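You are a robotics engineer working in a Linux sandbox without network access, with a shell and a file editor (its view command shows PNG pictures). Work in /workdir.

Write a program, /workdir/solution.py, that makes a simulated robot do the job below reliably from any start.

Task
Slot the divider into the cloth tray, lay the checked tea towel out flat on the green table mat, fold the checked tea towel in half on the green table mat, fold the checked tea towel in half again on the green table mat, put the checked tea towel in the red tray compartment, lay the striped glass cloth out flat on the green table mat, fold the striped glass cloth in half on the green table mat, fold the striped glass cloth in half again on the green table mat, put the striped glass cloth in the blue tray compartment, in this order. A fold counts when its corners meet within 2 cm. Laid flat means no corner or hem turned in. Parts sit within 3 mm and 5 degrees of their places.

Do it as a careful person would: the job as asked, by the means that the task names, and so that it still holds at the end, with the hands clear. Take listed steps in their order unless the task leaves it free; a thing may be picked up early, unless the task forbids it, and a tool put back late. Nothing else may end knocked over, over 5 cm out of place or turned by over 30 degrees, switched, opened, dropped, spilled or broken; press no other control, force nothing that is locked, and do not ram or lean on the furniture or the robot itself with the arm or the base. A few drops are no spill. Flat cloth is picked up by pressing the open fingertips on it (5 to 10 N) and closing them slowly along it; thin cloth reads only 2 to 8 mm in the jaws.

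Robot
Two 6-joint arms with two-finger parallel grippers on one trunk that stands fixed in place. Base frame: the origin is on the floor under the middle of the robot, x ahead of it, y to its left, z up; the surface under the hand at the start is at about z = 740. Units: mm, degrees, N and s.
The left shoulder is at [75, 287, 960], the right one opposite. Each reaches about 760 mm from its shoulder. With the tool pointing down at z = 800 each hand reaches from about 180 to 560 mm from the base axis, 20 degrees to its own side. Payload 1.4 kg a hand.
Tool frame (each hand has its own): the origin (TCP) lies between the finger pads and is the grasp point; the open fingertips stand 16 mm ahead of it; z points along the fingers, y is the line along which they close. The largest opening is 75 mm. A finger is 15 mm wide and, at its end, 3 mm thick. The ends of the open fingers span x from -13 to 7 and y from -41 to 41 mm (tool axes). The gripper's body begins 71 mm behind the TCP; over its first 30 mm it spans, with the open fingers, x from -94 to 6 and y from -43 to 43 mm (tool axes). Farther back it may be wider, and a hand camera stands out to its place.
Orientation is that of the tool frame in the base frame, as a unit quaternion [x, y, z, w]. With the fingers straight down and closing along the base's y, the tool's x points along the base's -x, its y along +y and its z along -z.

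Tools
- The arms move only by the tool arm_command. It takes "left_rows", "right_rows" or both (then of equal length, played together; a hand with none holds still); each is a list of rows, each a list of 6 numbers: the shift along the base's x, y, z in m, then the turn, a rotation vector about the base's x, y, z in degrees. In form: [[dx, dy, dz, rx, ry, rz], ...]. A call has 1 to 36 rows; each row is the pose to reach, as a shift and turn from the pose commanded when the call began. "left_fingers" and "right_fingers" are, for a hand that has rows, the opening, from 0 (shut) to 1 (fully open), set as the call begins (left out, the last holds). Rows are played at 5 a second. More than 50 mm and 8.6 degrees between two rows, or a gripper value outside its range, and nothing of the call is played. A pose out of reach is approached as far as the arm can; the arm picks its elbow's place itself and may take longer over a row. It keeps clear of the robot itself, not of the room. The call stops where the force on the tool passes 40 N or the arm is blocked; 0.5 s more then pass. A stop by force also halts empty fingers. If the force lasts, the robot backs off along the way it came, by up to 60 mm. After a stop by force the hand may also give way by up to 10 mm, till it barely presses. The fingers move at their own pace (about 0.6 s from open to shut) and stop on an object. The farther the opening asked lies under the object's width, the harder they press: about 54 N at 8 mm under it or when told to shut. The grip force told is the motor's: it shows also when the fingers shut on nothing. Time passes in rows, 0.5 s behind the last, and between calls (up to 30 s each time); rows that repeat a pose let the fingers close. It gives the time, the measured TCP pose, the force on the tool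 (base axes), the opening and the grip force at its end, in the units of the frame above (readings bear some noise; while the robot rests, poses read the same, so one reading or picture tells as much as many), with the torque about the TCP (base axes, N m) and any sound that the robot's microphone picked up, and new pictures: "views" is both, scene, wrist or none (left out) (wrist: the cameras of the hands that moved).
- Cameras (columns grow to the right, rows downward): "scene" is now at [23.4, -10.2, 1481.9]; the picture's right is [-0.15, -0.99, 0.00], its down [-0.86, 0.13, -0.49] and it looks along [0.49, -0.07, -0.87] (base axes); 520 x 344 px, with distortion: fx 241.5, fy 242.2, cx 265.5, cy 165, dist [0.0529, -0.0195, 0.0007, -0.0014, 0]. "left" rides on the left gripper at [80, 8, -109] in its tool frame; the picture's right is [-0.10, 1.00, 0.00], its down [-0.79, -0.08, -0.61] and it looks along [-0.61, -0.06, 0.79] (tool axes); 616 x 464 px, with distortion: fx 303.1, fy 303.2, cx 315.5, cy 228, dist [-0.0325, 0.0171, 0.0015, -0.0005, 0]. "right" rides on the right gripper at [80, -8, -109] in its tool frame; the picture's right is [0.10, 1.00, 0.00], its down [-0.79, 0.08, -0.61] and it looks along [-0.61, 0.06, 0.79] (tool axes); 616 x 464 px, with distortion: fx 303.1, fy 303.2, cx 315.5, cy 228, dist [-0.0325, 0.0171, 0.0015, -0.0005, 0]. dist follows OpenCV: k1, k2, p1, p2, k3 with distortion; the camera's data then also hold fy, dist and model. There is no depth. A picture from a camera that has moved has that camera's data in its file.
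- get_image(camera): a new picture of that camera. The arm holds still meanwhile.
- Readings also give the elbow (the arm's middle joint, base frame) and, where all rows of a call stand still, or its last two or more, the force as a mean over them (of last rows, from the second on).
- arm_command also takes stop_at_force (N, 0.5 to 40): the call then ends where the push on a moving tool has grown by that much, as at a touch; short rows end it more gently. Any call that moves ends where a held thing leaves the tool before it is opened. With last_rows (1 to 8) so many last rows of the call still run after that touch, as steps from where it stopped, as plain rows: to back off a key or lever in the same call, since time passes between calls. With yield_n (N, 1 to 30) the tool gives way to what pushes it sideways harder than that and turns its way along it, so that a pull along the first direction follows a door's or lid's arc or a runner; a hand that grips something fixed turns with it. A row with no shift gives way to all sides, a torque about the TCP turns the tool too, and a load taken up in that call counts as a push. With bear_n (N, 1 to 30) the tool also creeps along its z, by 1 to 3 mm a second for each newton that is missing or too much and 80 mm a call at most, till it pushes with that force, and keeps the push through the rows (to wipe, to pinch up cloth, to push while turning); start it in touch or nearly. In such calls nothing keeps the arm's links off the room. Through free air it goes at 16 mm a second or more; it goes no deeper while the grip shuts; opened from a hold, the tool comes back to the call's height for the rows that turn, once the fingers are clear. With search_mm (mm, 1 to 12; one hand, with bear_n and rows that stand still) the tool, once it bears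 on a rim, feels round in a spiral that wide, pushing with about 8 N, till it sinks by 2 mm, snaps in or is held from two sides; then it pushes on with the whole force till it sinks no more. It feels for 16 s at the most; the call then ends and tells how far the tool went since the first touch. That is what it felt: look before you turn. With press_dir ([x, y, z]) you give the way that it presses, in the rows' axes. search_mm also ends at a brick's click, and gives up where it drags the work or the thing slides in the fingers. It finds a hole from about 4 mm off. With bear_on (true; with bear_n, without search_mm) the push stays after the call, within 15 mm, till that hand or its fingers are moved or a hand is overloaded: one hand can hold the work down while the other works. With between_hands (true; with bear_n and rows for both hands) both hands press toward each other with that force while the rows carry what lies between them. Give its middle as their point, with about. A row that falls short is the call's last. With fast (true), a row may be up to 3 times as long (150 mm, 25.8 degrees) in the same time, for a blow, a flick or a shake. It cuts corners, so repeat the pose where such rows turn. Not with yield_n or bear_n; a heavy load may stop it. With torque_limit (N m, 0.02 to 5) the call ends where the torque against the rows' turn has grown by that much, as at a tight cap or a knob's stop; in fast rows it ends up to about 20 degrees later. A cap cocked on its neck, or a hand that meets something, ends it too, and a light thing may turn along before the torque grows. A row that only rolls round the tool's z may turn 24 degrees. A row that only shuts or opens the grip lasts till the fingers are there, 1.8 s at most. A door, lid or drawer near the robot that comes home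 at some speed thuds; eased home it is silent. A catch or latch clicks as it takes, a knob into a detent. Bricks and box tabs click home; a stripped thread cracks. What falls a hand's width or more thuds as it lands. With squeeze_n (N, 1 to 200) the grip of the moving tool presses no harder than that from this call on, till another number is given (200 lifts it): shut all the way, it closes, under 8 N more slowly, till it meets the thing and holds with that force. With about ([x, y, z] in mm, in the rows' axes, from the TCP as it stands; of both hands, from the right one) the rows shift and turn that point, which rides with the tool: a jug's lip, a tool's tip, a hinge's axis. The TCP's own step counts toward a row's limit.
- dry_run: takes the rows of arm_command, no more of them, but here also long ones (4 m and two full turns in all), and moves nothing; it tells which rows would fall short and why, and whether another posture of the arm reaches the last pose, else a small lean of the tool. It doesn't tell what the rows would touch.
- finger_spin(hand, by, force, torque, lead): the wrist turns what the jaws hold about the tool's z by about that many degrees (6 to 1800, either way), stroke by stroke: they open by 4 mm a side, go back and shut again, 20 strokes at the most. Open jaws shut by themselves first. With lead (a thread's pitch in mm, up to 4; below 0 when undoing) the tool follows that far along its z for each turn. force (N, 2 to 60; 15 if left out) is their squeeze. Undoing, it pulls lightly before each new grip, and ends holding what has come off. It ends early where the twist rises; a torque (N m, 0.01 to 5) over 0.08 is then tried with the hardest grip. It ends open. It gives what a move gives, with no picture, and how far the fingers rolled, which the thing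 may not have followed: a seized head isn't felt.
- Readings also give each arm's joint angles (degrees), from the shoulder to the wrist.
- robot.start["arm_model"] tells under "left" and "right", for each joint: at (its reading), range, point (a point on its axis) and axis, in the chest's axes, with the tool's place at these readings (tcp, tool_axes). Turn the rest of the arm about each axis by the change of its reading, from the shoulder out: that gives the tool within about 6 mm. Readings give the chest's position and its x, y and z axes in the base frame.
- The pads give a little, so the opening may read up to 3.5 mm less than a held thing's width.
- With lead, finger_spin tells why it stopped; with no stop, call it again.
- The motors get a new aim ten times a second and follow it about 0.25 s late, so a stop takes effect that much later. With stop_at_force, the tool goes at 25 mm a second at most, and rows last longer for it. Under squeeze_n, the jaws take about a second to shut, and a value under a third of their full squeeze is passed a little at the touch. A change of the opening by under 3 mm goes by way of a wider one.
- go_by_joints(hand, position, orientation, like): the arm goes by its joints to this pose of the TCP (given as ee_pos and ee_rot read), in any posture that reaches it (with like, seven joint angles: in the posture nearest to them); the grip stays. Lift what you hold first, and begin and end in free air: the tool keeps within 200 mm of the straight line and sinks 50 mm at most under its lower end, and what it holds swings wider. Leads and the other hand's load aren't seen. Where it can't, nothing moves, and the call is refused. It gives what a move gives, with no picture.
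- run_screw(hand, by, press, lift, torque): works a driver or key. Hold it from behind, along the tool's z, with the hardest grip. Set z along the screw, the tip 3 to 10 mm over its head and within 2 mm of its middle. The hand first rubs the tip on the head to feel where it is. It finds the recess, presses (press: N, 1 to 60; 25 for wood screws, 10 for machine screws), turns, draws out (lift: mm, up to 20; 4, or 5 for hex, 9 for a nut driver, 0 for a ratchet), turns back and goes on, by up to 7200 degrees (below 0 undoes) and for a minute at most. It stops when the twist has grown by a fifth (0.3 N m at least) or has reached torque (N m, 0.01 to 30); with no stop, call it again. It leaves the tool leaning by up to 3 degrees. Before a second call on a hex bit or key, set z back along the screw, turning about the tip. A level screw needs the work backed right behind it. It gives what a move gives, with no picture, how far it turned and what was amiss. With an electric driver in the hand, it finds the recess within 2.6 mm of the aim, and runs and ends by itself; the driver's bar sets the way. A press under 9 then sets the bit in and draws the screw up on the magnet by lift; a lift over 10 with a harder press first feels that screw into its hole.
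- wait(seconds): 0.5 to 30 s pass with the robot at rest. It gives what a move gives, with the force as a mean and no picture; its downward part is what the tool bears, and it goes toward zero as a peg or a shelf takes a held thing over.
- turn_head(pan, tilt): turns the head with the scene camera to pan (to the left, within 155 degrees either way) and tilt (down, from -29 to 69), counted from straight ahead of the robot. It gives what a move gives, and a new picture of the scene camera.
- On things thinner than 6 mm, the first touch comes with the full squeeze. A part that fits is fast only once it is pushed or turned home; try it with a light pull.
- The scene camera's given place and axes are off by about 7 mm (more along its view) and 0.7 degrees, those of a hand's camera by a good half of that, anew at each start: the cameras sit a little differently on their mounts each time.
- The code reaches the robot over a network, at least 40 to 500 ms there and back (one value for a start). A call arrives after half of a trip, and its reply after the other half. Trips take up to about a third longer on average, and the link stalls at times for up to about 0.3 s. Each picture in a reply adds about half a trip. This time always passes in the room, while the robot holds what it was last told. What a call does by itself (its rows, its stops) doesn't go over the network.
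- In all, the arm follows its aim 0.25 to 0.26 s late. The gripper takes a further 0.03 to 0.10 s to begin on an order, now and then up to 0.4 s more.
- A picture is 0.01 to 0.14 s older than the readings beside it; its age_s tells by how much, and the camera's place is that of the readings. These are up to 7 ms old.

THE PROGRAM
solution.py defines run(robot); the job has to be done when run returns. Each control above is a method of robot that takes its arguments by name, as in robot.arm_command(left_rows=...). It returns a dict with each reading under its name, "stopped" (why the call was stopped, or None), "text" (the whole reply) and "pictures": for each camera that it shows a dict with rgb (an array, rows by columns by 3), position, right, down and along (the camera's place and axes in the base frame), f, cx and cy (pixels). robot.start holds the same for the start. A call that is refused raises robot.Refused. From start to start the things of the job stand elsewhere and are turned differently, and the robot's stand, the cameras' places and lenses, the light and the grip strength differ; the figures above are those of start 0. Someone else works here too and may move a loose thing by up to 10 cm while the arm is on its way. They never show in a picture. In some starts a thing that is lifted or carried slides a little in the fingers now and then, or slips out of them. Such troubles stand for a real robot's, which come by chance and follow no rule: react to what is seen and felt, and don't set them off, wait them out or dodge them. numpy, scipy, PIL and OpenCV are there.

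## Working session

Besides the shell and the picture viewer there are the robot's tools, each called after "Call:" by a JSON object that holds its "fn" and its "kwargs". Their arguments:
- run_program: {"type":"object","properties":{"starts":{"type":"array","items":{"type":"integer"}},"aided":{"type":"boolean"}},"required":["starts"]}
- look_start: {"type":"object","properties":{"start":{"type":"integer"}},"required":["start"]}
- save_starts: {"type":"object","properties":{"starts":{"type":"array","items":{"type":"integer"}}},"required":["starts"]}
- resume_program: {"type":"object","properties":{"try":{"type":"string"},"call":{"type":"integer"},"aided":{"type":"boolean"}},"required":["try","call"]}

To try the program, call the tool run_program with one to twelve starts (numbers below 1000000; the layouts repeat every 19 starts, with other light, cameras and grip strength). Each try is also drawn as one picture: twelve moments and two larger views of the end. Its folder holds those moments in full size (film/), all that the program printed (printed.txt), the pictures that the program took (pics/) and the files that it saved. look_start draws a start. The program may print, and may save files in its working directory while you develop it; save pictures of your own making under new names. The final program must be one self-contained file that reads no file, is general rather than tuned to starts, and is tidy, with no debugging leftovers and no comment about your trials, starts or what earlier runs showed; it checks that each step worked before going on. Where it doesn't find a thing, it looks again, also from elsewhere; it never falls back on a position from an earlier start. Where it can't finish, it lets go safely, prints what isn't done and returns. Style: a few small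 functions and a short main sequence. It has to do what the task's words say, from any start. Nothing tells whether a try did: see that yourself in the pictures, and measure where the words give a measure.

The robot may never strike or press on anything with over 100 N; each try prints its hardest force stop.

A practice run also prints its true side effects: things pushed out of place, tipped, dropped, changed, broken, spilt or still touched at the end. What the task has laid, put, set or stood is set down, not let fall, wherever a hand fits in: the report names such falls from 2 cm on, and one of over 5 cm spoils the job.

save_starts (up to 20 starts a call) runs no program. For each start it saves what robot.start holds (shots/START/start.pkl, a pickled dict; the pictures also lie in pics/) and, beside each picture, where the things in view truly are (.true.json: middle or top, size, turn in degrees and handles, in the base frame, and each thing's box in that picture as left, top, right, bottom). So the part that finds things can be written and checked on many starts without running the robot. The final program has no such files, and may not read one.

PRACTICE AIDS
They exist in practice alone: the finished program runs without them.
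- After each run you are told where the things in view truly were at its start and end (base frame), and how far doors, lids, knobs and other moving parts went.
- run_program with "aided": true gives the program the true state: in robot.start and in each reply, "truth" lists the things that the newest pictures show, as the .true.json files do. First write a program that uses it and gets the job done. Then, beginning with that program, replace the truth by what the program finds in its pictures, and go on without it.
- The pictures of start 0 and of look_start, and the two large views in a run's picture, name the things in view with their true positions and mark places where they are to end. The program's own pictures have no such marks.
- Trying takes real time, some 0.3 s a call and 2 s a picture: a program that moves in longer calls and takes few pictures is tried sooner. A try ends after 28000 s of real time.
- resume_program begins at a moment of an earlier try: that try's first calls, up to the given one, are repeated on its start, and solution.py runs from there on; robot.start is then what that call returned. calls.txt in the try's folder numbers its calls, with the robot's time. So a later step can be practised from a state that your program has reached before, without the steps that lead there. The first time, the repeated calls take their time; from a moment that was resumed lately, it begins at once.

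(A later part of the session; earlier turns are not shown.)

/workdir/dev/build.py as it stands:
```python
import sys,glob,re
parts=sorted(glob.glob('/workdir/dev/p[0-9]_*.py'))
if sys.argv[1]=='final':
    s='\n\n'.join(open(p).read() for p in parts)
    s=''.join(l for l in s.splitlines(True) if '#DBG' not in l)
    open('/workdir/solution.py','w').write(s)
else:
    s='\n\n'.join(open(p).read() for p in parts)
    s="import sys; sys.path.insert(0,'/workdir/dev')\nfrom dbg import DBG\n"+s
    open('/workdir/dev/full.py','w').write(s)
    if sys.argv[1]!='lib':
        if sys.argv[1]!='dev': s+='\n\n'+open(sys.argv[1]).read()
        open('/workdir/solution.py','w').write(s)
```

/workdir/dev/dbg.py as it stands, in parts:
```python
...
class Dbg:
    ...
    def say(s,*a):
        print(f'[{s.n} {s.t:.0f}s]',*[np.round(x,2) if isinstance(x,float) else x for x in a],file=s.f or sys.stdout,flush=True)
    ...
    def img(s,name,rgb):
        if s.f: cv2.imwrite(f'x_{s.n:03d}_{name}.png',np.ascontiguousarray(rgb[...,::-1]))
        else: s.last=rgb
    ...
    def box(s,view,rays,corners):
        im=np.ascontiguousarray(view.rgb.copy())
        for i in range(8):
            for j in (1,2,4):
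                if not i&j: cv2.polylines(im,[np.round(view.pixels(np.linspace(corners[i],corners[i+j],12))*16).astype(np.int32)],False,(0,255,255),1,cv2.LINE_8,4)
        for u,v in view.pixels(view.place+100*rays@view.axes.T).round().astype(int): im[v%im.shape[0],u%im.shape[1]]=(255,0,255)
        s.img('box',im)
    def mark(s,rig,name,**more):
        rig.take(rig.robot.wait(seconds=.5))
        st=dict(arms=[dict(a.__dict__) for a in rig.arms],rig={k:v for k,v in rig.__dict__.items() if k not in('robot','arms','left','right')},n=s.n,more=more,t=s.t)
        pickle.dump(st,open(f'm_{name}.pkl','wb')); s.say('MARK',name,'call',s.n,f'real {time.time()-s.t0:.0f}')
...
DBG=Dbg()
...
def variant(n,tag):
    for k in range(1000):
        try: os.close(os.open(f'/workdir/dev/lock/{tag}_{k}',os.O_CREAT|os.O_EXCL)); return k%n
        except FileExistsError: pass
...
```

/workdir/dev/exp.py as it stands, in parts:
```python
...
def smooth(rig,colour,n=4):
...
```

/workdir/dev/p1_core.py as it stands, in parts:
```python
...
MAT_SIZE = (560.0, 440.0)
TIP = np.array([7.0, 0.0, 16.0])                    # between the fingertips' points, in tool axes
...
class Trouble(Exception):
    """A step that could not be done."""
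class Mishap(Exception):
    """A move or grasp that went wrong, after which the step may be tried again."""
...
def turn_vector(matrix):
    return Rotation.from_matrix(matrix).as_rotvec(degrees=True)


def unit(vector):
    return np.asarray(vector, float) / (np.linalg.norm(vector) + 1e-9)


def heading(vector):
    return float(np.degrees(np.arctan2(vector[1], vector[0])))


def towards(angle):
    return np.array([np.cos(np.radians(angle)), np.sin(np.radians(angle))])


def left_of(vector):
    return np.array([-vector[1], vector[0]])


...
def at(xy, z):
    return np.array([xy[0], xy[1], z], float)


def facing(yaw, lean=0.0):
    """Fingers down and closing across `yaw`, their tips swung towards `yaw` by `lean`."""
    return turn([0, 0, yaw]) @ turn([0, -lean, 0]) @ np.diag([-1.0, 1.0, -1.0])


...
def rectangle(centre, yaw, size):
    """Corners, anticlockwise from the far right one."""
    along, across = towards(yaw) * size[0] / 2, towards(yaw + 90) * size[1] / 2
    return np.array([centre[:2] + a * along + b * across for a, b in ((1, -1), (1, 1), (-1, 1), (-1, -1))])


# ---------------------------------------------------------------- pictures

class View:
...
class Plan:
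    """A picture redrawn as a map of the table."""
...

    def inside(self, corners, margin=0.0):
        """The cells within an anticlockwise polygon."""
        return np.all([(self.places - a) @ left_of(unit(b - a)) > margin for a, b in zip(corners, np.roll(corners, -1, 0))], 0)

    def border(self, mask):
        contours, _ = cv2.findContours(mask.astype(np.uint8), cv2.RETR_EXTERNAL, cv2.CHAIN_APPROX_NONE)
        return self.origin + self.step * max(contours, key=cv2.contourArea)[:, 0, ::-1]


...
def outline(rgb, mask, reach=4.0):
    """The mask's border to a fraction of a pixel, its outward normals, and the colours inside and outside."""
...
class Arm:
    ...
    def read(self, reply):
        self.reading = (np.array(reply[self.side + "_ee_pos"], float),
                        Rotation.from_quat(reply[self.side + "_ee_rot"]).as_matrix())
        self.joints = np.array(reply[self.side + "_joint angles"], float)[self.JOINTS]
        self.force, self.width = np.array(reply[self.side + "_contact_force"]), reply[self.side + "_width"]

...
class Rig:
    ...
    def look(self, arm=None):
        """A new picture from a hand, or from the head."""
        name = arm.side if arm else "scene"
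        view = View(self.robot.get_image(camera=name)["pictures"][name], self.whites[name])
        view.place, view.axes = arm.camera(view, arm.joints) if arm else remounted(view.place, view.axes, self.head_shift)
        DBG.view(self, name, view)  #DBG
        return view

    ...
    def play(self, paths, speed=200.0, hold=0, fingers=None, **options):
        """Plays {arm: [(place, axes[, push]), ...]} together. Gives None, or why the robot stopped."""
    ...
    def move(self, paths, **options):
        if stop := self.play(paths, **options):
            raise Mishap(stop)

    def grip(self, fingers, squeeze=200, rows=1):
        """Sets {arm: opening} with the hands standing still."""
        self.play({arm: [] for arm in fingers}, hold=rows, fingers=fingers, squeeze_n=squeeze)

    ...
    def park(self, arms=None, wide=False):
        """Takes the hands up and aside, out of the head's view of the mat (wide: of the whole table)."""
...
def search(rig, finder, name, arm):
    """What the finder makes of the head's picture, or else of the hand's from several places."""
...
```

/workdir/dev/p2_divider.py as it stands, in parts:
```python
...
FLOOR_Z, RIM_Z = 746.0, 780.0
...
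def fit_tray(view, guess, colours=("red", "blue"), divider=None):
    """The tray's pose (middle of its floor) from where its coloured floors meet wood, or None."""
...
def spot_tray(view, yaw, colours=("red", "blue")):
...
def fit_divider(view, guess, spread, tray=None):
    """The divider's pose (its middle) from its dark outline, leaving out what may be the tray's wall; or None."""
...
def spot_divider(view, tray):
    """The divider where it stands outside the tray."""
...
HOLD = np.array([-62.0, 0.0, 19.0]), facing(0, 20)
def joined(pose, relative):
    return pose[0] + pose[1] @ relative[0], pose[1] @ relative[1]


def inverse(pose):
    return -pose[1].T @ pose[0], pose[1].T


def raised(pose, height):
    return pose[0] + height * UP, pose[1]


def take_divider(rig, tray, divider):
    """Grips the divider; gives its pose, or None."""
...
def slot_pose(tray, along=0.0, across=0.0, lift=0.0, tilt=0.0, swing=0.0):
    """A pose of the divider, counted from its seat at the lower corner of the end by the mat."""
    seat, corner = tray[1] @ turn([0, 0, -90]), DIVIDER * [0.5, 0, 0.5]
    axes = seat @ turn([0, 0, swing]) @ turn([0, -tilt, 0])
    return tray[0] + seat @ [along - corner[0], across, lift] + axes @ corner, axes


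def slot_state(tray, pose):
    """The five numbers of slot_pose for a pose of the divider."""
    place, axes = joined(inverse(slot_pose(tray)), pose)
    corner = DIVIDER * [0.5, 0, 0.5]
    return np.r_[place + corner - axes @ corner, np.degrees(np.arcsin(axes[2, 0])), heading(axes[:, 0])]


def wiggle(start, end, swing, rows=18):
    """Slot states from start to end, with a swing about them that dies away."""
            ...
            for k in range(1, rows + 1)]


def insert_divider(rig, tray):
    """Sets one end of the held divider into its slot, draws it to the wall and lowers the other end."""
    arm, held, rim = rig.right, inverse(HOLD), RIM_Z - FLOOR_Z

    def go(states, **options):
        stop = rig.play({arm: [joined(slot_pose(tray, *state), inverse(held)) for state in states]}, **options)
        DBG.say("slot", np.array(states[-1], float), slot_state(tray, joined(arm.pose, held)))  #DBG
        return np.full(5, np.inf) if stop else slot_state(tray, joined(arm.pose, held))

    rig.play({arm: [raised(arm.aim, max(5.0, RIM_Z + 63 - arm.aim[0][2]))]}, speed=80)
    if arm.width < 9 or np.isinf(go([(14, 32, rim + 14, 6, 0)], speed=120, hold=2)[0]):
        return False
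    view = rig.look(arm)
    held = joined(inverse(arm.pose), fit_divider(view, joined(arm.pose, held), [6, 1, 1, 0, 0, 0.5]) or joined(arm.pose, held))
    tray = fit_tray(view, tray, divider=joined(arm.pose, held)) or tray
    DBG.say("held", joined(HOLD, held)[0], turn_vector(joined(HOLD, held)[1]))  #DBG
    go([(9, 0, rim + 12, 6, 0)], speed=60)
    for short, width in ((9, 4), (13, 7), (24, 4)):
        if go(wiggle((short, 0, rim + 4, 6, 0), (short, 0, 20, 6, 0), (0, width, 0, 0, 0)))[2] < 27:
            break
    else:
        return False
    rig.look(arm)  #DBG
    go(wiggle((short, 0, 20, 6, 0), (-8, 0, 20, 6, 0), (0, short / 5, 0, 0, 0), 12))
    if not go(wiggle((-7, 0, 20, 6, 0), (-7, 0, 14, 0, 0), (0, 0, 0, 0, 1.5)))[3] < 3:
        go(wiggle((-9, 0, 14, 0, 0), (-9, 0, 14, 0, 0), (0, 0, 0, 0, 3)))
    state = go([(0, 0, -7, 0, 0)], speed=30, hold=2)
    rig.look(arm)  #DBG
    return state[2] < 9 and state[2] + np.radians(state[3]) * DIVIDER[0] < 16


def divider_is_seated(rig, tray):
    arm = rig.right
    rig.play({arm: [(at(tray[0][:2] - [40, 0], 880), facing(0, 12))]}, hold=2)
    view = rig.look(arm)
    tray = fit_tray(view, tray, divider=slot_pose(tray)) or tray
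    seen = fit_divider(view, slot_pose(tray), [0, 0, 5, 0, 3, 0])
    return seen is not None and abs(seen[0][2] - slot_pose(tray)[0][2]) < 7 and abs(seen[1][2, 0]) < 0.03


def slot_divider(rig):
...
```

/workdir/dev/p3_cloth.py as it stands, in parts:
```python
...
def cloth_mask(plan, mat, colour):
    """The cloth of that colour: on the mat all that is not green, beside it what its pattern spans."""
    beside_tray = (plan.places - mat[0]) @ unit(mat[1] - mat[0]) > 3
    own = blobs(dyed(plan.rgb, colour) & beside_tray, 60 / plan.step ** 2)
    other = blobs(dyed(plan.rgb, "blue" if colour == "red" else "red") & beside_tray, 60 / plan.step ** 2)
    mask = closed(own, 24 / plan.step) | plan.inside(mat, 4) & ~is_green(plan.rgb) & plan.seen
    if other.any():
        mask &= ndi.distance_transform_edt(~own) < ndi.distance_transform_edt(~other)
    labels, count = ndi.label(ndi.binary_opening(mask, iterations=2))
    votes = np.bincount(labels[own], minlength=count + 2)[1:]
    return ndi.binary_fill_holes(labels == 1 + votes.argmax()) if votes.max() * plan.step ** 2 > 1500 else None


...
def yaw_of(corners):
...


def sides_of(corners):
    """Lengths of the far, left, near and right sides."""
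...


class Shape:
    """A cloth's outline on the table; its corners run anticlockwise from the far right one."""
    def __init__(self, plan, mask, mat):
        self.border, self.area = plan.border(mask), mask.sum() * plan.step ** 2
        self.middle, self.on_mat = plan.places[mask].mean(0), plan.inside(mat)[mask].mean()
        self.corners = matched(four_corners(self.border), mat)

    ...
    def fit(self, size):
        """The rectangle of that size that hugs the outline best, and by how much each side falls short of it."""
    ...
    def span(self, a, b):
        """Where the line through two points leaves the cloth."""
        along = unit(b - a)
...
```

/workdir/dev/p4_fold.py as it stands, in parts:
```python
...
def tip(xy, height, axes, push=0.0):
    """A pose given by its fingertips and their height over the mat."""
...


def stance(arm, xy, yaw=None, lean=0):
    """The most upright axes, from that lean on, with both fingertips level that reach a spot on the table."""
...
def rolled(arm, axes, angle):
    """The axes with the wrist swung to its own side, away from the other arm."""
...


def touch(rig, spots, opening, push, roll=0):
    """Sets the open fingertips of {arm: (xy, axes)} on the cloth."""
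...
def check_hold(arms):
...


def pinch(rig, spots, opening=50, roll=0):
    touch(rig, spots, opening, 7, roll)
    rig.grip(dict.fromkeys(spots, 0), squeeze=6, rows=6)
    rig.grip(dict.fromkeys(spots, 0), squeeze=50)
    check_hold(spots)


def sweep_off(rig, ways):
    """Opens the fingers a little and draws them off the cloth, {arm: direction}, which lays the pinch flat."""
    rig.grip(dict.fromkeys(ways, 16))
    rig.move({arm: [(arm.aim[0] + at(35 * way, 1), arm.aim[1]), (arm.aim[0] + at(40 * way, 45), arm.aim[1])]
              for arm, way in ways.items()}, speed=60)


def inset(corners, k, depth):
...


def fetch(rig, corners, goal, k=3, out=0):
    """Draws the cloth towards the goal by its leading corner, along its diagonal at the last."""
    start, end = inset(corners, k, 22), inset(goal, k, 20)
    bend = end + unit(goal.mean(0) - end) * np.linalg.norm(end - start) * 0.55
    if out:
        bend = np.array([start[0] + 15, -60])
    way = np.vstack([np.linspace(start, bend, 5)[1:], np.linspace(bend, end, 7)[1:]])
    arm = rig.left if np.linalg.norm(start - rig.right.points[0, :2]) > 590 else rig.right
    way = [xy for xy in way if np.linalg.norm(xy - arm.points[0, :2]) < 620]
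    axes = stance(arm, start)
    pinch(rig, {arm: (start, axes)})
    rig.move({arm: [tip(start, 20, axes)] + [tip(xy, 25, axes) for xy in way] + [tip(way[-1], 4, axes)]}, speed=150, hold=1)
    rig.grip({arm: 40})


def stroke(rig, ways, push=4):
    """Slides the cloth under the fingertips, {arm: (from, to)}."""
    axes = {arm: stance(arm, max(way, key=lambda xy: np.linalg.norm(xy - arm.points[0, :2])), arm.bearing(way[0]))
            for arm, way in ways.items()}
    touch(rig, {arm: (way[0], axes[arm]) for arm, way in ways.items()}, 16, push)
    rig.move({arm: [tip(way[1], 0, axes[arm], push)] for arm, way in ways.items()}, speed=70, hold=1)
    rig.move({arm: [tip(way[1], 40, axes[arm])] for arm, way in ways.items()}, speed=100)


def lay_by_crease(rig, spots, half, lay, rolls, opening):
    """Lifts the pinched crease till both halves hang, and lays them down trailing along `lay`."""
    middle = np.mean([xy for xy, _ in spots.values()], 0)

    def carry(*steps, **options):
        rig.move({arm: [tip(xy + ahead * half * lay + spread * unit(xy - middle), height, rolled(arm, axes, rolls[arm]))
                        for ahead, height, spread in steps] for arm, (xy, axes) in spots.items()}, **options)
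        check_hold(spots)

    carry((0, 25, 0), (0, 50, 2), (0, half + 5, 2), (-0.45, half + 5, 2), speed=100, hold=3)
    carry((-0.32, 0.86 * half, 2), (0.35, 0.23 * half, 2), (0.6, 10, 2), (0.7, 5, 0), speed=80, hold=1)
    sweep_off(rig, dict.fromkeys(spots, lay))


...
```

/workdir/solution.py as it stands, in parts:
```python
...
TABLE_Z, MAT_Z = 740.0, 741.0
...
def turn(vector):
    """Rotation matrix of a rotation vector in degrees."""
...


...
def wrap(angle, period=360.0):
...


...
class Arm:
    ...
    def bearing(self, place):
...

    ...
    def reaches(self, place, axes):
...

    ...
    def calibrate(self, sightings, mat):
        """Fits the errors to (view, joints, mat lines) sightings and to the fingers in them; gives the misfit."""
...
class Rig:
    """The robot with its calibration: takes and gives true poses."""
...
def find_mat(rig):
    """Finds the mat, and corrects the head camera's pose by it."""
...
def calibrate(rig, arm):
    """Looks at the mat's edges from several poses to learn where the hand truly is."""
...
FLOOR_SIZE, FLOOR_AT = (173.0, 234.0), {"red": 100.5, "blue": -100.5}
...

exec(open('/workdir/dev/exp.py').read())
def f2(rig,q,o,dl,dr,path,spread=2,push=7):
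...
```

View /workdir/v.png

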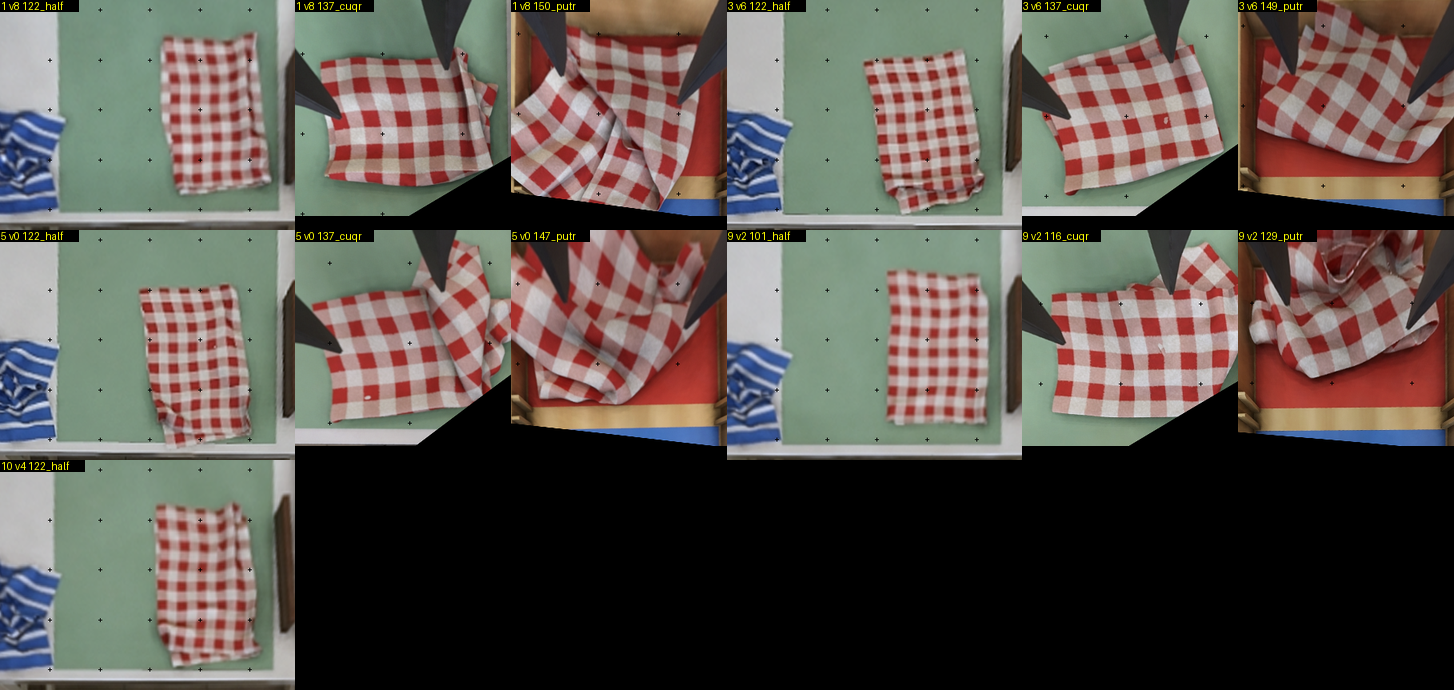

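```bash
cd /workdir && cp -r dev dev_bak1 && python3 - <<'E'
import re
p='dev/p2_divider.py'; s=open(p).read()
a=s.index('def insert_divider'); 
s=s[:a]+'''def insert_divider(rig, tray):
    """Sets one end of the held divider into its slot, draws it to the wall and lowers the other end."""
    arm, held, rim = rig.right, inverse(HOLD), RIM_Z - FLOOR_Z

    def go(states, **options):
        rig.move({arm: [joined(slot_pose(tray, *state), inverse(held)) for state in states]}, **options)
        DBG.say("slot", np.array(states[-1], float), slot_state(tray, joined(arm.pose, held)))  #DBG
        if arm.width < 9:
            raise Mishap("the divider has left the fingers")
        return slot_state(tray, joined(arm.pose, held))

    rig.move({arm: [raised(arm.aim, max(5.0, RIM_Z + 63 - arm.aim[0][2]))]}, speed=80)
    go([(14, 32, rim + 14, 6, 0)], speed=120, hold=2)
    view = rig.look(arm)
    held = joined(inverse(arm.pose), fit_divider(view, joined(arm.pose, held), [6, 1, 1, 0, 0, 0.5]) or joined(arm.pose, held))
    tray = fit_tray(view, tray, divider=joined(arm.pose, held)) or tray
    DBG.say("held", joined(HOLD, held)[0], turn_vector(joined(HOLD, held)[1]))  #DBG
    go([(9, 0, rim + 12, 6, 0)], speed=60)
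    for short, width in ((9, 4), (13, 7), (24, 4)):
        if go(wiggle((short, 0, rim + 4, 6, 0), (short, 0, 20, 6, 0), (0, width, 0, 0, 0)))[2] < 27:
            break
    else:
        raise Mishap("the divider's end rests on the rim")
    for start, end, width in ((short, -8, short / 5), (5, -5, 5), (6, -5, 9)):
        if go(wiggle((start, 0, 20, 6, 0), (end, 0, 20, 6, 0), (0, width, 0, 0, 0), 12 if end < -5 else 18))[0] < 2.5:
            break
    if go(wiggle((-7, 0, 20, 6, 0), (-7, 0, 14, 0, 0), (0, 0, 0, 0, 1.5)))[3] > 3:
        go(wiggle((-9, 0, 14, 0, 0), (-9, 0, 14, 0, 0), (0, 0, 0, 0, 3)))
    _, _, lift, tilt, _ = go([(0, 0, -7, 0, 0)], speed=30, hold=2)
    rig.look(arm)  #DBG
    if lift > 6 or tilt > 1.6:
        raise Mishap("the divider does not go down")


def divider_is_seated(rig, tray):
    arm = rig.right
    rig.play({arm: [(at(tray[0][:2] - [40, 0], 880), facing(0, 12))]}, hold=2)
    view = rig.look(arm)
    tray = fit_tray(view, tray, divider=slot_pose(tray)) or tray
    seen = fit_divider(view, slot_pose(tray), [0, 0, 5, 0, 3, 0])
    return seen is not None and -9 < seen[0][2] - slot_pose(tray)[0][2] < 2 and abs(seen[1][2, 0]) < 0.025


def succeeds(step, *arguments):
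    try:
        step(*arguments)
    except Mishap as mishap:
        print(f"{step.__name__}: {mishap}")
        DBG.say("MISHAP", step.__name__, mishap)  #DBG
        return False
    return True


def slot_divider(rig):
    arm = rig.right
    for _ in range(5):
        tray = search(rig, lambda view: spot_tray(view, rig.mat_yaw), "tray", arm)
        stand = take_divider(rig, tray, search(rig, lambda view: spot_divider(view, tray), "divider", arm))
        if stand and not any(succeeds(insert_divider, rig, tray) for _ in range(3) if arm.width > 9) and arm.width > 9:
            rig.play({arm: [raised(arm.aim, 40), raised(joined(stand, HOLD), 60), raised(joined(stand, HOLD), -2)]}, speed=80, hold=2)
        rig.grip({arm: 34})
        rig.play({arm: [raised(arm.aim, 60)]})
        seated = stand and divider_is_seated(rig, tray)
        rig.park(wide=True)
        if seated:
            return
    raise Trouble("the divider would not go into its slot")
'''
open(p,'w').write(s)

p='dev/p4_fold.py'; s=open(p).read()
a=s.index('def pinch('); b=s.index('def sweep_off')
s=s[:a]+'''def pinch(rig, spots, opening=50, roll=0, least=1.0):
    """Bunches the cloth between the fingers, at least so thick."""
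    for push in (7, 10):
        touch(rig, spots, opening, push, roll)
        rig.grip(dict.fromkeys(spots, 0), squeeze=6, rows=8 if opening > 55 else 6)
        rig.grip(dict.fromkeys(spots, 0), squeeze=50)
        spots = {arm: spot for arm, spot in spots.items() if arm.width < least}
        if not spots:
            return
        rig.grip(dict.fromkeys(spots, opening))
    raise Mishap("the fingers catch too little cloth")


'''+s[b:]
a=s.index('def fetch('); b=s.index('def stroke')
s=s[:a]+'''def fetch(rig, corners, goal):
    """Draws the cloth towards the goal by its leading corner, along its diagonal at the last."""
    k = ((goal - goal.mean(0)) @ (goal.mean(0) - corners.mean(0))).argmax()
    start, end = inset(corners, k, 22), inset(goal, k, 20)
    bend = np.array([start[0], end[1] + np.clip(start[1] - end[1], *np.multiply([-0.8, 0.8], abs(end[0] - start[0])))])
    way = np.vstack([np.linspace(start, bend, 5), np.linspace(bend, end, 7)[1:]])
    arm = rig.left if np.linalg.norm(start - rig.right.points[0, :2]) > 590 else rig.right
    way = [xy for xy in way if np.linalg.norm(xy - arm.points[0, :2]) < 620] or [start]
    axes = stance(arm, start)
    pinch(rig, {arm: (start, axes)})
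    rig.move({arm: [tip(start, 20, axes)] + [tip(xy, 25, axes) for xy in way] + [tip(way[-1], 4, axes)]}, speed=150, hold=1)
    rig.grip({arm: 40})


'''+s[b:]
a=s.index('def lay_by_crease(')
s=s[:a]+'''def smooth(rig, corners, goal):
    """Strokes the two corners that are the most amiss to their places."""
    amiss = goal - corners
    need = np.linalg.norm(amiss, axis=1) + (amiss * (goal - goal.mean(0))).sum(1) / 250
    pair = max(([2, 3], [1, 0], [1, 3], [2, 0]), key=lambda pair: need[pair].sum())
    stroke(rig, {arm: (inset(corners, k, 25), inset(goal, k, 23) + unit(amiss[k]) * min(5, np.linalg.norm(amiss[k]) / 2))
                 for arm, k in zip(rig.arms, pair)})


def hang(rig, moves, depth, lay):
    """Lifts the cloth clear by {arm: (from, to)} and lays it down trailing along `lay`."""
    spots = {arm: (start, stance(arm, start, lean=12)) for arm, (start, _) in moves.items()}

    def carry(*steps, **options):
        rig.move({arm: [tip(end - back * lay, height, spots[arm][1]) for back, height in steps]
                  for arm, (_, end) in moves.items()}, **options)
        check_hold(moves)

    pinch(rig, spots)
    rig.move({arm: [raised(arm.aim, 60)] for arm in moves}, speed=100)
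    carry((0.5 * depth, depth + 30), (1.05 * depth, depth + 30), speed=150, hold=3)
    DBG.shot(rig)  #DBG
    carry((0.9 * depth, 0.9 * depth), (0.25 * depth, 0.25 * depth), (0, 28), (0, 4), speed=100, hold=1)
    rig.grip(dict.fromkeys(moves, 40))


def hang_by_side(rig, corners, goal, pair):
    reach = goal[pair].mean(0) - goal.mean(0)
    hang(rig, {arm: (inset(corners, k, 20), inset(goal, k, 20)) for arm, k in zip(rig.arms, pair)},
         2 * np.linalg.norm(reach) - 16, unit(reach))


def lay_by_crease(rig, spots, drop, lay, rolls):
    """Lifts the pinched crease till both halves hang by `drop`, and lays them down trailing along `lay`."""
    middle, back = np.mean([xy for xy, _ in spots.values()], 0), -0.5 * drop

    def carry(*steps, **options):
        rig.move({arm: [tip(xy + ahead * lay + spread * unit(xy - middle), height, rolled(arm, axes, rolls[arm]))
                        for ahead, height, spread in steps] for arm, (xy, axes) in spots.items()}, **options)
        check_hold(spots)

    carry((0, 25, 0), (0, 50, 2), (0, drop + 22, 2), (back - 18, drop + 22, 2), speed=100, hold=3)
    DBG.shot(rig)  #DBG
    carry((back + 12, drop - 10, 2), (back + 0.78 * drop, 0.25 * drop, 2), (back + drop + 5, 10, 2), (back + drop + 20, 5, 0),
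          speed=80, hold=1)
    sweep_off(rig, dict.fromkeys(spots, lay))


def fold_sideways(rig, shape, size):
    """Folds along a crease that runs away from the robot; the far hand grips first and leans out of the way."""
    left, right, corners = rig.left, rig.right, shape.corners
    near, far = shape.span(corners[2:].mean(0), corners[:2].mean(0))
    along = unit(far - near)
    near, far = near + 24 * along, far - 24 * along
    spots = {right: (far, stance(right, far, heading(along), 30)), left: (near, stance(left, near, heading(along), 24))}
    pinch(rig, {right: spots[right]}, 44)
    rig.move({right: [tip(far, 5, spots[right][1]), tip(far, 8, rolled(right, spots[right][1], 30))]})
    pinch(rig, {left: spots[left]}, 44, roll=10)
    lay_by_crease(rig, spots, size[1] / 2 - 14, -left_of(along), {left: 15, right: 25})


def fold_crossways(rig, shape, size):
    """Folds the doubled cloth along a crease that runs across, with the hands facing each other."""
    ends = shape.span(shape.corners[1:3].mean(0), shape.corners[[0, 3]].mean(0))
    along = unit(ends[1] - ends[0])
    depth, lean = (24, 24) if size[1] > 180 else (18, 38)
    spots = {arm: (xy := end + arm.sign * depth * along, stance(arm, xy, heading(arm.sign * along), lean))
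             for arm, end in zip(rig.arms, ends)}
    pinch(rig, spots, 72, least=2.5)
    lay_by_crease(rig, spots, size[0] / 2 - 28, -left_of(along), dict.fromkeys(spots, 0))
'''
open(p,'w').write(s)
E
cat > dev/p5_job.py <<'E'
# ---------------------------------------------------------------- the job

def see(rig, colour, wide=False):
    """The outline of the cloth of that colour, with the hands out of the way."""
    def finder(view):
        plan = Plan(view)
        mask = cloth_mask(plan, rig.mat, colour)
        DBG.top(view, "top", res=1.6, box=(250, 740, -290, 330))  #DBG
        return None if mask is None else Shape(plan, mask, rig.mat)

    rig.park(wide=wide)
    return search(rig, finder, colour + " cloth", rig.left)


def let_go(rig):
    """Sets down on the mat what the fingers hold, and opens them."""
    holding = [arm for arm in rig.arms if 0.8 < arm.width < 15]
    if holding:
        rig.play({arm: [tip((arm.aim[0] + arm.aim[1] @ TIP)[:2], 20, arm.aim[1])] for arm in holding}, speed=100, hold=1)
    rig.grip(dict.fromkeys(rig.arms, 40))


def attempt(rig, step, *arguments):
    done = succeeds(step, rig, *arguments)
    if not done:
        let_go(rig)
    return done


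def lay_flat(rig, colour, size):
    """Works on the cloth till it lies flat by the mat's near edge; gives its outline."""
    goal = rectangle(rig.mat_centre + ((size[0] - MAT_SIZE[0]) / 2 + 30) * towards(rig.mat_yaw), rig.mat_yaw, size)
    pairs, strokes = [[1, 0], [2, 3]], 0
    for step in range(16):
        shape = see(rig, colour, wide=step == 0)
        corners, short = shape.fit(size)
        placed = np.linalg.norm(corners - goal, axis=1).max() < 20 and within(rig.mat, corners, 4).all()
        DBG.say("flat?", colour, f"on {shape.on_mat:.2f} area {shape.area / np.prod(size):.2f}", short.max(1), sides_of(shape.corners), (corners - goal).mean(0), yaw_of(corners), placed)  #DBG
        if placed and short.max() < 11 + strokes:
            return shape
        if shape.on_mat < 0.5:
            attempt(rig, fetch, shape.corners, goal + [5, 20])
        elif short.max() < 30 and strokes < 4:
            strokes += 1
            attempt(rig, smooth, shape.corners, corners if placed else goal)
        else:
            attempt(rig, hang_by_side, shape.corners, goal, pairs[0])
            pairs, strokes = pairs[::-1], 0
    raise Trouble(f"the {colour} cloth would not lie flat")
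E
python3 - <<'E'
p='/workdir/dev/p1_core.py'; s=open(p).read()
s=s.replace('''# ---------------------------------------------------------------- pictures
''','''def within(corners, places, margin=0.0):
    """Which places lie within an anticlockwise polygon."""
    return np.all([(places - a) @ left_of(unit(b - a)) > margin for a, b in zip(corners, np.roll(corners, -1, 0))], 0)


# ---------------------------------------------------------------- pictures
''')
a=s.index('    def inside(self'); b=s.index('    def border(self')
s=s[:a]+s[b:]
open(p,'w').write(s)
p='/workdir/dev/p3_cloth.py'; s=open(p).read()
s=s.replace('plan.inside(mat, 4)','within(mat, plan.places, 4)').replace('plan.inside(mat)[mask].mean()','within(mat, plan.places[mask]).mean()')
open(p,'w').write(s)
E
grep -n "inside(" dev/p*.py; cat dev/off.py dev/clr.py; grep -n -E "slot|seated|divider \[" runs/020_start1/log.txt | cut -c1-150 | tail -20
```

```text
import sys,pickle,glob,os; sys.path.insert(0,'/workdir/dev')
os.system('python3 /workdir/dev/build.py lib')
from full import *
def loadview(f):
    d=pickle.load(open(f,'rb')); v=View.__new__(View); v.__dict__.update(d); return v
def draw(plan,border=None,pts=(),sc=2,lines=()):
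    im=np.ascontiguousarray(cv2.resize(plan.rgb,None,fx=sc,fy=sc,interpolation=cv2.INTER_CUBIC))
    P=lambda p:tuple(np.round(((np.array(p)[:2]-plan.origin)/plan.step+.5)*sc-.5).astype(int)[::-1].tolist())
    if border is not None:
        for p in border[::2]: cv2.circle(im,P(p),0,(255,255,0))
    for p in pts: cv2.drawMarker(im,P(p),(0,0,0),0,9)
    for q in lines: cv2.polylines(im,[np.array([P(p) for p in q])],True,(0,255,255))
    return np.ascontiguousarray(im[::-1,::-1])
def save(ims,cols=2,f='/workdir/v.png'):
    h=max(i.shape[0] for i in ims); w=max(i.shape[1] for i in ims); M=np.zeros((h*((len(ims)+cols-1)//cols),w*cols,3),np.uint8)
    for k,i in enumerate(ims): M[k//cols*h:k//cols*h+i.shape[0],k%cols*w:k%cols*w+i.shape[1]]=i
    cv2.imwrite(f,M[...,::-1])
exec(open('/workdir/dev/off.py').read())
st=pickle.load(open('/workdir/shots/1/start.pkl','rb'))
L,R=Arm('left',st),Arm('right',st)
def body(a,pose):
    ax=a.leaned(pose[0],pose[1]); j,ok=a.solve(*a.command(pose[0],ax)); p,t,pts,_=a.chain(j)
    seg={'up':(pts[1],pts[2]),'fore':(pts[2],pts[3]),'w1':(pts[3],pts[4]),'w2':(pts[4],p-t[:,2]*80),'cam':(p+t@[0,0,-109],p+t@[80,0,-109]),'body':(p+t@[0,0,-100],p+t@[-60,0,-100])}
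    return {k:np.linspace(*v,12) for k,v in seg.items()},j,ok,np.linalg.norm(turn_vector(ax@pose[1].T))
def clr(pl,pr,say=True):
    a,ja,oa,la=body(L,pl); b,jb,ob,lb=body(R,pr)
    d=sorted((np.linalg.norm(u[:,None]-v,axis=2).min().round(),k,l) for k,u in a.items() for l,v in b.items())
    if say: print([(int(x),k,l) for x,k,l in d[:3]],oa,ob,round(la),round(lb),ja.round(),jb.round())
    return d[0][0]
```

```bash
cd /workdir && cat > dev/exp.py <<'E'
SIZES={'red':(300,400),'blue':(280,280)}
def cu_pose(arm,xy,d,lo=-20):
    for lean in range(lo,60,4):
        ax=facing(arm.bearing(xy),lean); cam=ax@arm.mount[1]
        place=at(xy,MAT_Z)-cam@unit([0,-0.26,1])*d-ax@arm.mount[0]
        if arm.reaches(place,ax): break
    return place,ax
def over(rig,xy,name,arm=None,r=135,d=340,res=1.):
    arm=arm or rig.right
    rig.play({arm:[raised(arm.aim,40),cu_pose(arm,xy,d)]},hold=2,fingers={arm:75},speed=240)
    rx,ry=np.broadcast_to(r,2)
    DBG.top(rig.look(arm),name,res=res,z=745,box=(int(xy[0])-rx,int(xy[0])+rx,int(xy[1])-ry,int(xy[1])+ry))
def begin(robot):
    rig=Rig(DBG.wrap(robot)); DBG.watch=''
    rig.park(wide=True); find_mat(rig)
    for a in rig.arms: calibrate(rig,a); rig.park(wide=True)
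    DBG.mark(rig,'cal'); return rig
def guarded(f):
    def g(robot):
        try: f(robot)
        except Exception:
            import traceback; DBG.say('CRASH',traceback.format_exc()[-900:])
    return g
def crop(rig,name,box=(170,50,380,230)):
    v=rig.look(); DBG.img(name,cv2.resize(v.rgb[box[1]:box[3],box[0]:box[2]],None,fx=1.6,fy=1.6,interpolation=cv2.INTER_CUBIC))
def report(name,shape,size):
    c,short=shape.fit(size); out=(np.abs((shape.border-c.mean(0))@np.array([towards(yaw_of(c)),towards(yaw_of(c)+90)]).T)-np.divide(size,2)).max(0)
    DBG.say('FOLD',name,f'area {shape.area/np.prod(size):.2f}',short.max(1),'out',out,sides_of(shape.corners),c.mean(0),yaw_of(c)); return c
def put(rig,q,tray,colour,mode,o=48,outside=8):
    R=rig.right; c=(tray[0]+tray[1][:,0]*FLOOR_AT[colour])[:2]; yaw=heading(tray[1][:,0]); y0=yaw_of(q)
    s=sides_of(q); size=(s[1]+s[3])/2,(s[0]+s[2])/2; G=rectangle(c,yaw,size)
    w={'A':[.5,0,0,.5],'E':[.5,0,0,.5],'C':[.5,0,0,.5],'B':[0,0,.5,.5],'D':[0,0,0,1]}[mode]
    e=np.dot(w,q); out=unit(e-q.mean(0)); inner=o-outside+(14 if mode=='D' else 0)
    a=e-out*(inner-o/2); g=np.dot(w,G); lay=unit(g-c); L=2*np.linalg.norm(g-c)-inner
    if mode=='C': lay=-lay; g=2*c-g
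    b=g-lay*(inner-5); hy=heading(out)+90
    lean=next(l for l in range(0,48,3) if R.reaches(*tip(b,10,facing(hy+yaw-y0,l))[:2]) or l==45) if mode!='B' else 0
    ax=stance(R,a,hy,lean); bx=turn([0,0,yaw-y0])@ax
    DBG.say('PUT',mode,a,b,lean,L)
    pinch(rig,{R:(a,turn(5*np.r_[left_of(out),0])@ax)},o,least=2.5)
    if mode=='A':
        rig.move({R:[tip(a,20,ax),tip(a+45*out+[(b-a)[0]*.4,0],85,ax),tip(b-130*lay,85,bx),tip(b-30*lay,60,bx),tip(b,30,bx),tip(b,14,bx)]},speed=90,hold=1)
    else:
        rig.move({R:[tip(a,20,ax),tip(a-out*L*.6,L*.8,ax),tip(a-out*L*.7,L+85,ax)]},speed=100)
        rig.move({R:[tip(b-lay*(L-5),L+85,bx),tip(b-lay*(L-5),L+25,bx)]},speed=120,hold=3); crop(rig,'hang'+mode,(250,40,460,220))
        rig.move({R:[tip(b-lay*(L-10),L,bx),tip(b-lay*L*.25,L*.28+5,bx),tip(b-5*lay,20,bx),tip(b,13,bx)]},speed=80,hold=1)
    rig.grip({R:22}); rig.move({R:[(R.aim[0]+at(20*lay,2),R.aim[1]),(R.aim[0]+at(22*lay,60),R.aim[1])]},speed=60)
    over(rig,c,'put'+mode)
E
cat > dev/e11.py <<'E'
exec(open('/workdir/dev/exp.py').read())
@guarded
def run(robot):
    V=DBG.variant(10,'f'); rig=begin(robot); L,R=rig.arms; DBG.say('VARIANT',V)
    try: slot_divider(rig)
    except Trouble as t: DBG.say('TROUBLE',t)
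    for n,colour in enumerate(('red','blue')):
        size=SIZES[colour]; DBG.mark(rig,'start'+colour)
        shape=lay_flat(rig,colour,size); DBG.mark(rig,'flat'+colour); DBG.top(rig.look(),'flat',res=1.6,box=(270,700,-270,210))
        attempt(rig,fold_sideways,shape,size); size=size[0],size[1]/2
        shape=see(rig,colour); q=report('half',shape,size); over(rig,q.mean(0),'half',L,(175,135),420,1.3)
        rig.park(); DBG.mark(rig,'half'+colour)
        attempt(rig,fold_crossways,shape,size); size=size[0]/2,size[1]
        shape=see(rig,colour); q=report('quarter',shape,size); over(rig,q.mean(0),'quarter')
        rig.park(wide=True); tray=spot_tray(rig.look(),0,('red','blue')[n:]); DBG.mark(rig,'quarter'+colour,tray=tray)
        attempt(rig,put,shape.corners,tray,colour,'ABCDE'[(V+2*n)%5])
    rig.park(wide=True)
E
python3 dev/build.py dev/e11.py && python3 -m pyflakes solution.py 2>/dev/null | head; python3 -c "import ast;ast.parse(open('/workdir/solution.py').read())"
```

```text
(no output)
```

Call:
{"fn": "run_program", "kwargs": {"starts": [100,101,102,103,104]}}

```text
start 100: the program ran to its end; ended at 609 s after 265 calls; force stops 0; side effects: checked towel is still touched; picture: runs/034_start100/film.png
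truly, at the start (base frame, mm): cloth tray middle [537.0, -426.0, 760.0], turned -89.0 degrees; tray divider middle [466.0, -266.0, 766.0], turned -1.0 degrees; checked tea towel middle [607.0, 301.0, 754.0]; green table mat top [575.0, -30.0, 741.0], turned -90.0 degrees; red tray compartment top [635.0, -424.0, 746.0], turned -89.0 degrees; striped glass cloth middle [398.0, 305.0, 750.0]; blue tray compartment top [439.0, -429.0, 746.0], turned -89.0 degrees; lemon curd jar middle [385.0, -660.0, 766.0], turned -90.0 degrees; plum jam jar middle [375.0, -755.0, 766.0], turned -90.0 degrees; shortbread box middle [505.0, -660.0, 756.0], turned 3.0 degrees; fudge box middle [490.0, -750.0, 755.0], turned -4.0 degrees
truly, at the end (base frame, mm): cloth tray middle [537.0, -426.0, 760.0], turned -89.0 degrees; tray divider middle [536.0, -425.0, 772.0], turned -89.0 degrees; checked tea towel middle [504.0, -42.0, 744.0]; green table mat top [575.0, -30.0, 741.0], turned -90.0 degrees; striped glass cloth middle [398.0, 304.0, 750.0]; blue tray compartment top [439.0, -428.0, 746.0], turned -89.0 degrees

start 101: the program ran to its end; ended at 521 s after 252 calls; force stops 0; side effects: none; picture: runs/034_start101/film.png
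truly, at the start (base frame, mm): cloth tray middle [505.0, -422.0, 760.0], turned -91.0 degrees; tray divider middle [475.0, -267.0, 766.0], turned 0.0 degrees; checked tea towel middle [607.0, 301.0, 754.0]; green table mat top [575.0, -30.0, 741.0], turned -90.0 degrees; red tray compartment top [603.0, -424.0, 746.0], turned -91.0 degrees; striped glass cloth middle [398.0, 305.0, 750.0]; blue tray compartment top [407.0, -419.0, 746.0], turned -91.0 degrees
truly, at the end (base frame, mm): cloth tray middle [505.0, -422.0, 760.0], turned -91.0 degrees; tray divider middle [505.0, -421.0, 772.0], turned -91.0 degrees; checked tea towel middle [613.0, -431.0, 759.0]; green table mat top [575.0, -30.0, 741.0], turned -90.0 degrees; red tray compartment top [603.0, -424.0, 746.0], turned -91.0 degrees; striped glass cloth middle [399.0, -416.0, 754.0]; blue tray compartment top [407.0, -419.0, 746.0], turned -91.0 degrees; lemon curd jar middle [385.0, -660.0, 766.0], turned -90.0 degrees; plum jam jar middle [375.0, -755.0, 766.0], turned -90.0 degrees; shortbread box middle [505.0, -660.0, 756.0], turned 3.0 degrees; fudge box middle [490.0, -750.0, 755.0], turned -4.0 degrees
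truly, parts that move: brown carton left top flap turns from 90 (shut) to 0 (open) degrees: 0 at the start, 0 to 0 on the way, 0 at the end; brown carton left wall turns from 90 (shut) to 0 (open) degrees: 2 at the start, 2 to 2 on the way, 2 at the end; brown carton front top flap turns from 90 (shut) to 0 (open) degrees: 0 at the start, 0 to 0 on the way, 0 at the end; brown carton left bottom flap turns from 90 (shut) to 0 (open) degrees: 0 at the start, 0 to 0 on the way, 0 at the end

start 102: the program ran to its end; ended at 576 s after 250 calls; force stops 0; side effects: checked towel is still touched; picture: runs/034_start102/film.png
truly, at the start (base frame, mm): cloth tray middle [523.0, -425.0, 760.0], turned -89.0 degrees; tray divider middle [465.0, -271.0, 766.0], turned 2.0 degrees; checked tea towel middle [607.0, 301.0, 754.0]; green table mat top [575.0, -30.0, 741.0], turned -90.0 degrees; red tray compartment top [621.0, -424.0, 746.0], turned -89.0 degrees; striped glass cloth middle [398.0, 305.0, 750.0]; blue tray compartment top [425.0, -426.0, 746.0], turned -89.0 degrees; lemon curd jar middle [385.0, -660.0, 766.0], turned -90.0 degrees; plum jam jar middle [375.0, -755.0, 766.0], turned -90.0 degrees; shortbread box middle [505.0, -660.0, 756.0], turned 3.0 degrees; fudge box middle [490.0, -750.0, 755.0], turned -4.0 degrees
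truly, at the end (base frame, mm): cloth tray middle [523.0, -425.0, 760.0], turned -89.0 degrees; tray divider middle [523.0, -424.0, 772.0], turned -90.0 degrees; checked tea towel middle [456.0, -30.0, 745.0]; green table mat top [575.0, -30.0, 741.0], turned -90.0 degrees; red tray compartment top [621.0, -424.0, 746.0], turned -89.0 degrees; striped glass cloth middle [398.0, 303.0, 750.0]; blue tray compartment top [425.0, -426.0, 746.0], turned -89.0 degrees

start 103: the program ran to its end; ended at 666 s after 307 calls; force stops 0; side effects: none; picture: runs/034_start103/film.png
truly, at the start (base frame, mm): cloth tray middle [573.0, -420.0, 760.0], turned -90.0 degrees; tray divider middle [467.0, -271.0, 766.0], turned 0.0 degrees; checked tea towel middle [607.0, 301.0, 754.0]; green table mat top [575.0, -30.0, 741.0], turned -90.0 degrees; red tray compartment top [671.0, -420.0, 746.0], turned -90.0 degrees; striped glass cloth middle [398.0, 305.0, 750.0]; blue tray compartment top [475.0, -421.0, 746.0], turned -90.0 degrees; lemon curd jar middle [385.0, -660.0, 766.0], turned -90.0 degrees; plum jam jar middle [375.0, -755.0, 766.0], turned -90.0 degrees; shortbread box middle [505.0, -660.0, 756.0], turned 3.0 degrees
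truly, at the end (base frame, mm): cloth tray middle [573.0, -420.0, 760.0], turned -90.0 degrees; tray divider middle [574.0, -420.0, 772.0], turned -90.0 degrees; checked tea towel middle [686.0, -431.0, 761.0]; green table mat top [575.0, -30.0, 741.0], turned -90.0 degrees; red tray compartment top [671.0, -420.0, 746.0], turned -90.0 degrees; striped glass cloth middle [464.0, -426.0, 755.0]; blue tray compartment top [475.0, -421.0, 746.0], turned -90.0 degrees; lemon curd jar middle [385.0, -660.0, 766.0], turned -90.0 degrees; plum jam jar middle [375.0, -755.0, 766.0], turned -90.0 degrees; shortbread box middle [505.0, -660.0, 756.0], turned 3.0 degrees; fudge box middle [490.0, -750.0, 755.0], turned -4.0 degrees
truly, parts that move: brown carton left wall turns from 90 (shut) to 0 (open) degrees: 2 at the start, 2 to 2 on the way, 2 at the end; brown carton left bottom flap turns from 90 (shut) to 0 (open) degrees: 0 at the start, 0 to 0 on the way, 0 at the end

start 104: the program ran to its end; ended at 643 s after 302 calls; force stops 0; side effects: none; picture: runs/034_start104/film.png
truly, at the start (base frame, mm): cloth tray middle [559.0, -422.0, 760.0], turned -90.0 degrees; tray divider middle [475.0, -267.0, 766.0], turned 0.0 degrees; checked tea towel middle [607.0, 301.0, 754.0]; green table mat top [575.0, -30.0, 741.0], turned -90.0 degrees; red tray compartment top [657.0, -421.0, 746.0], turned -90.0 degrees; striped glass cloth middle [398.0, 305.0, 750.0]; blue tray compartment top [461.0, -422.0, 746.0], turned -90.0 degrees; lemon curd jar middle [385.0, -660.0, 766.0], turned -90.0 degrees; plum jam jar middle [375.0, -755.0, 766.0], turned -90.0 degrees; shortbread box middle [505.0, -660.0, 756.0], turned 3.0 degrees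; fudge box middle [490.0, -750.0, 755.0], turned -4.0 degrees
truly, at the end (base frame, mm): cloth tray middle [559.0, -422.0, 760.0], turned -90.0 degrees; tray divider middle [559.0, -421.0, 772.0], turned -90.0 degrees; checked tea towel middle [651.0, -420.0, 754.0]; green table mat top [575.0, -30.0, 741.0], turned -90.0 degrees; red tray compartment top [657.0, -421.0, 746.0], turned -90.0 degrees; striped glass cloth middle [478.0, -47.0, 743.0]; blue tray compartment top [461.0, -422.0, 746.0], turned -90.0 degrees
truly, parts that move: brown carton left top flap turns from 90 (shut) to 0 (open) degrees: 0 at the start, 0 to 0 on the way, 0 at the end; brown carton front top flap turns from 90 (shut) to 0 (open) degrees: 0 at the start, 0 to 0 on the way, 0 at the end; brown carton left wall turns from 90 (shut) to 0 (open) degrees: 2 at the start, 2 to 2 on the way, 2 at the end
```

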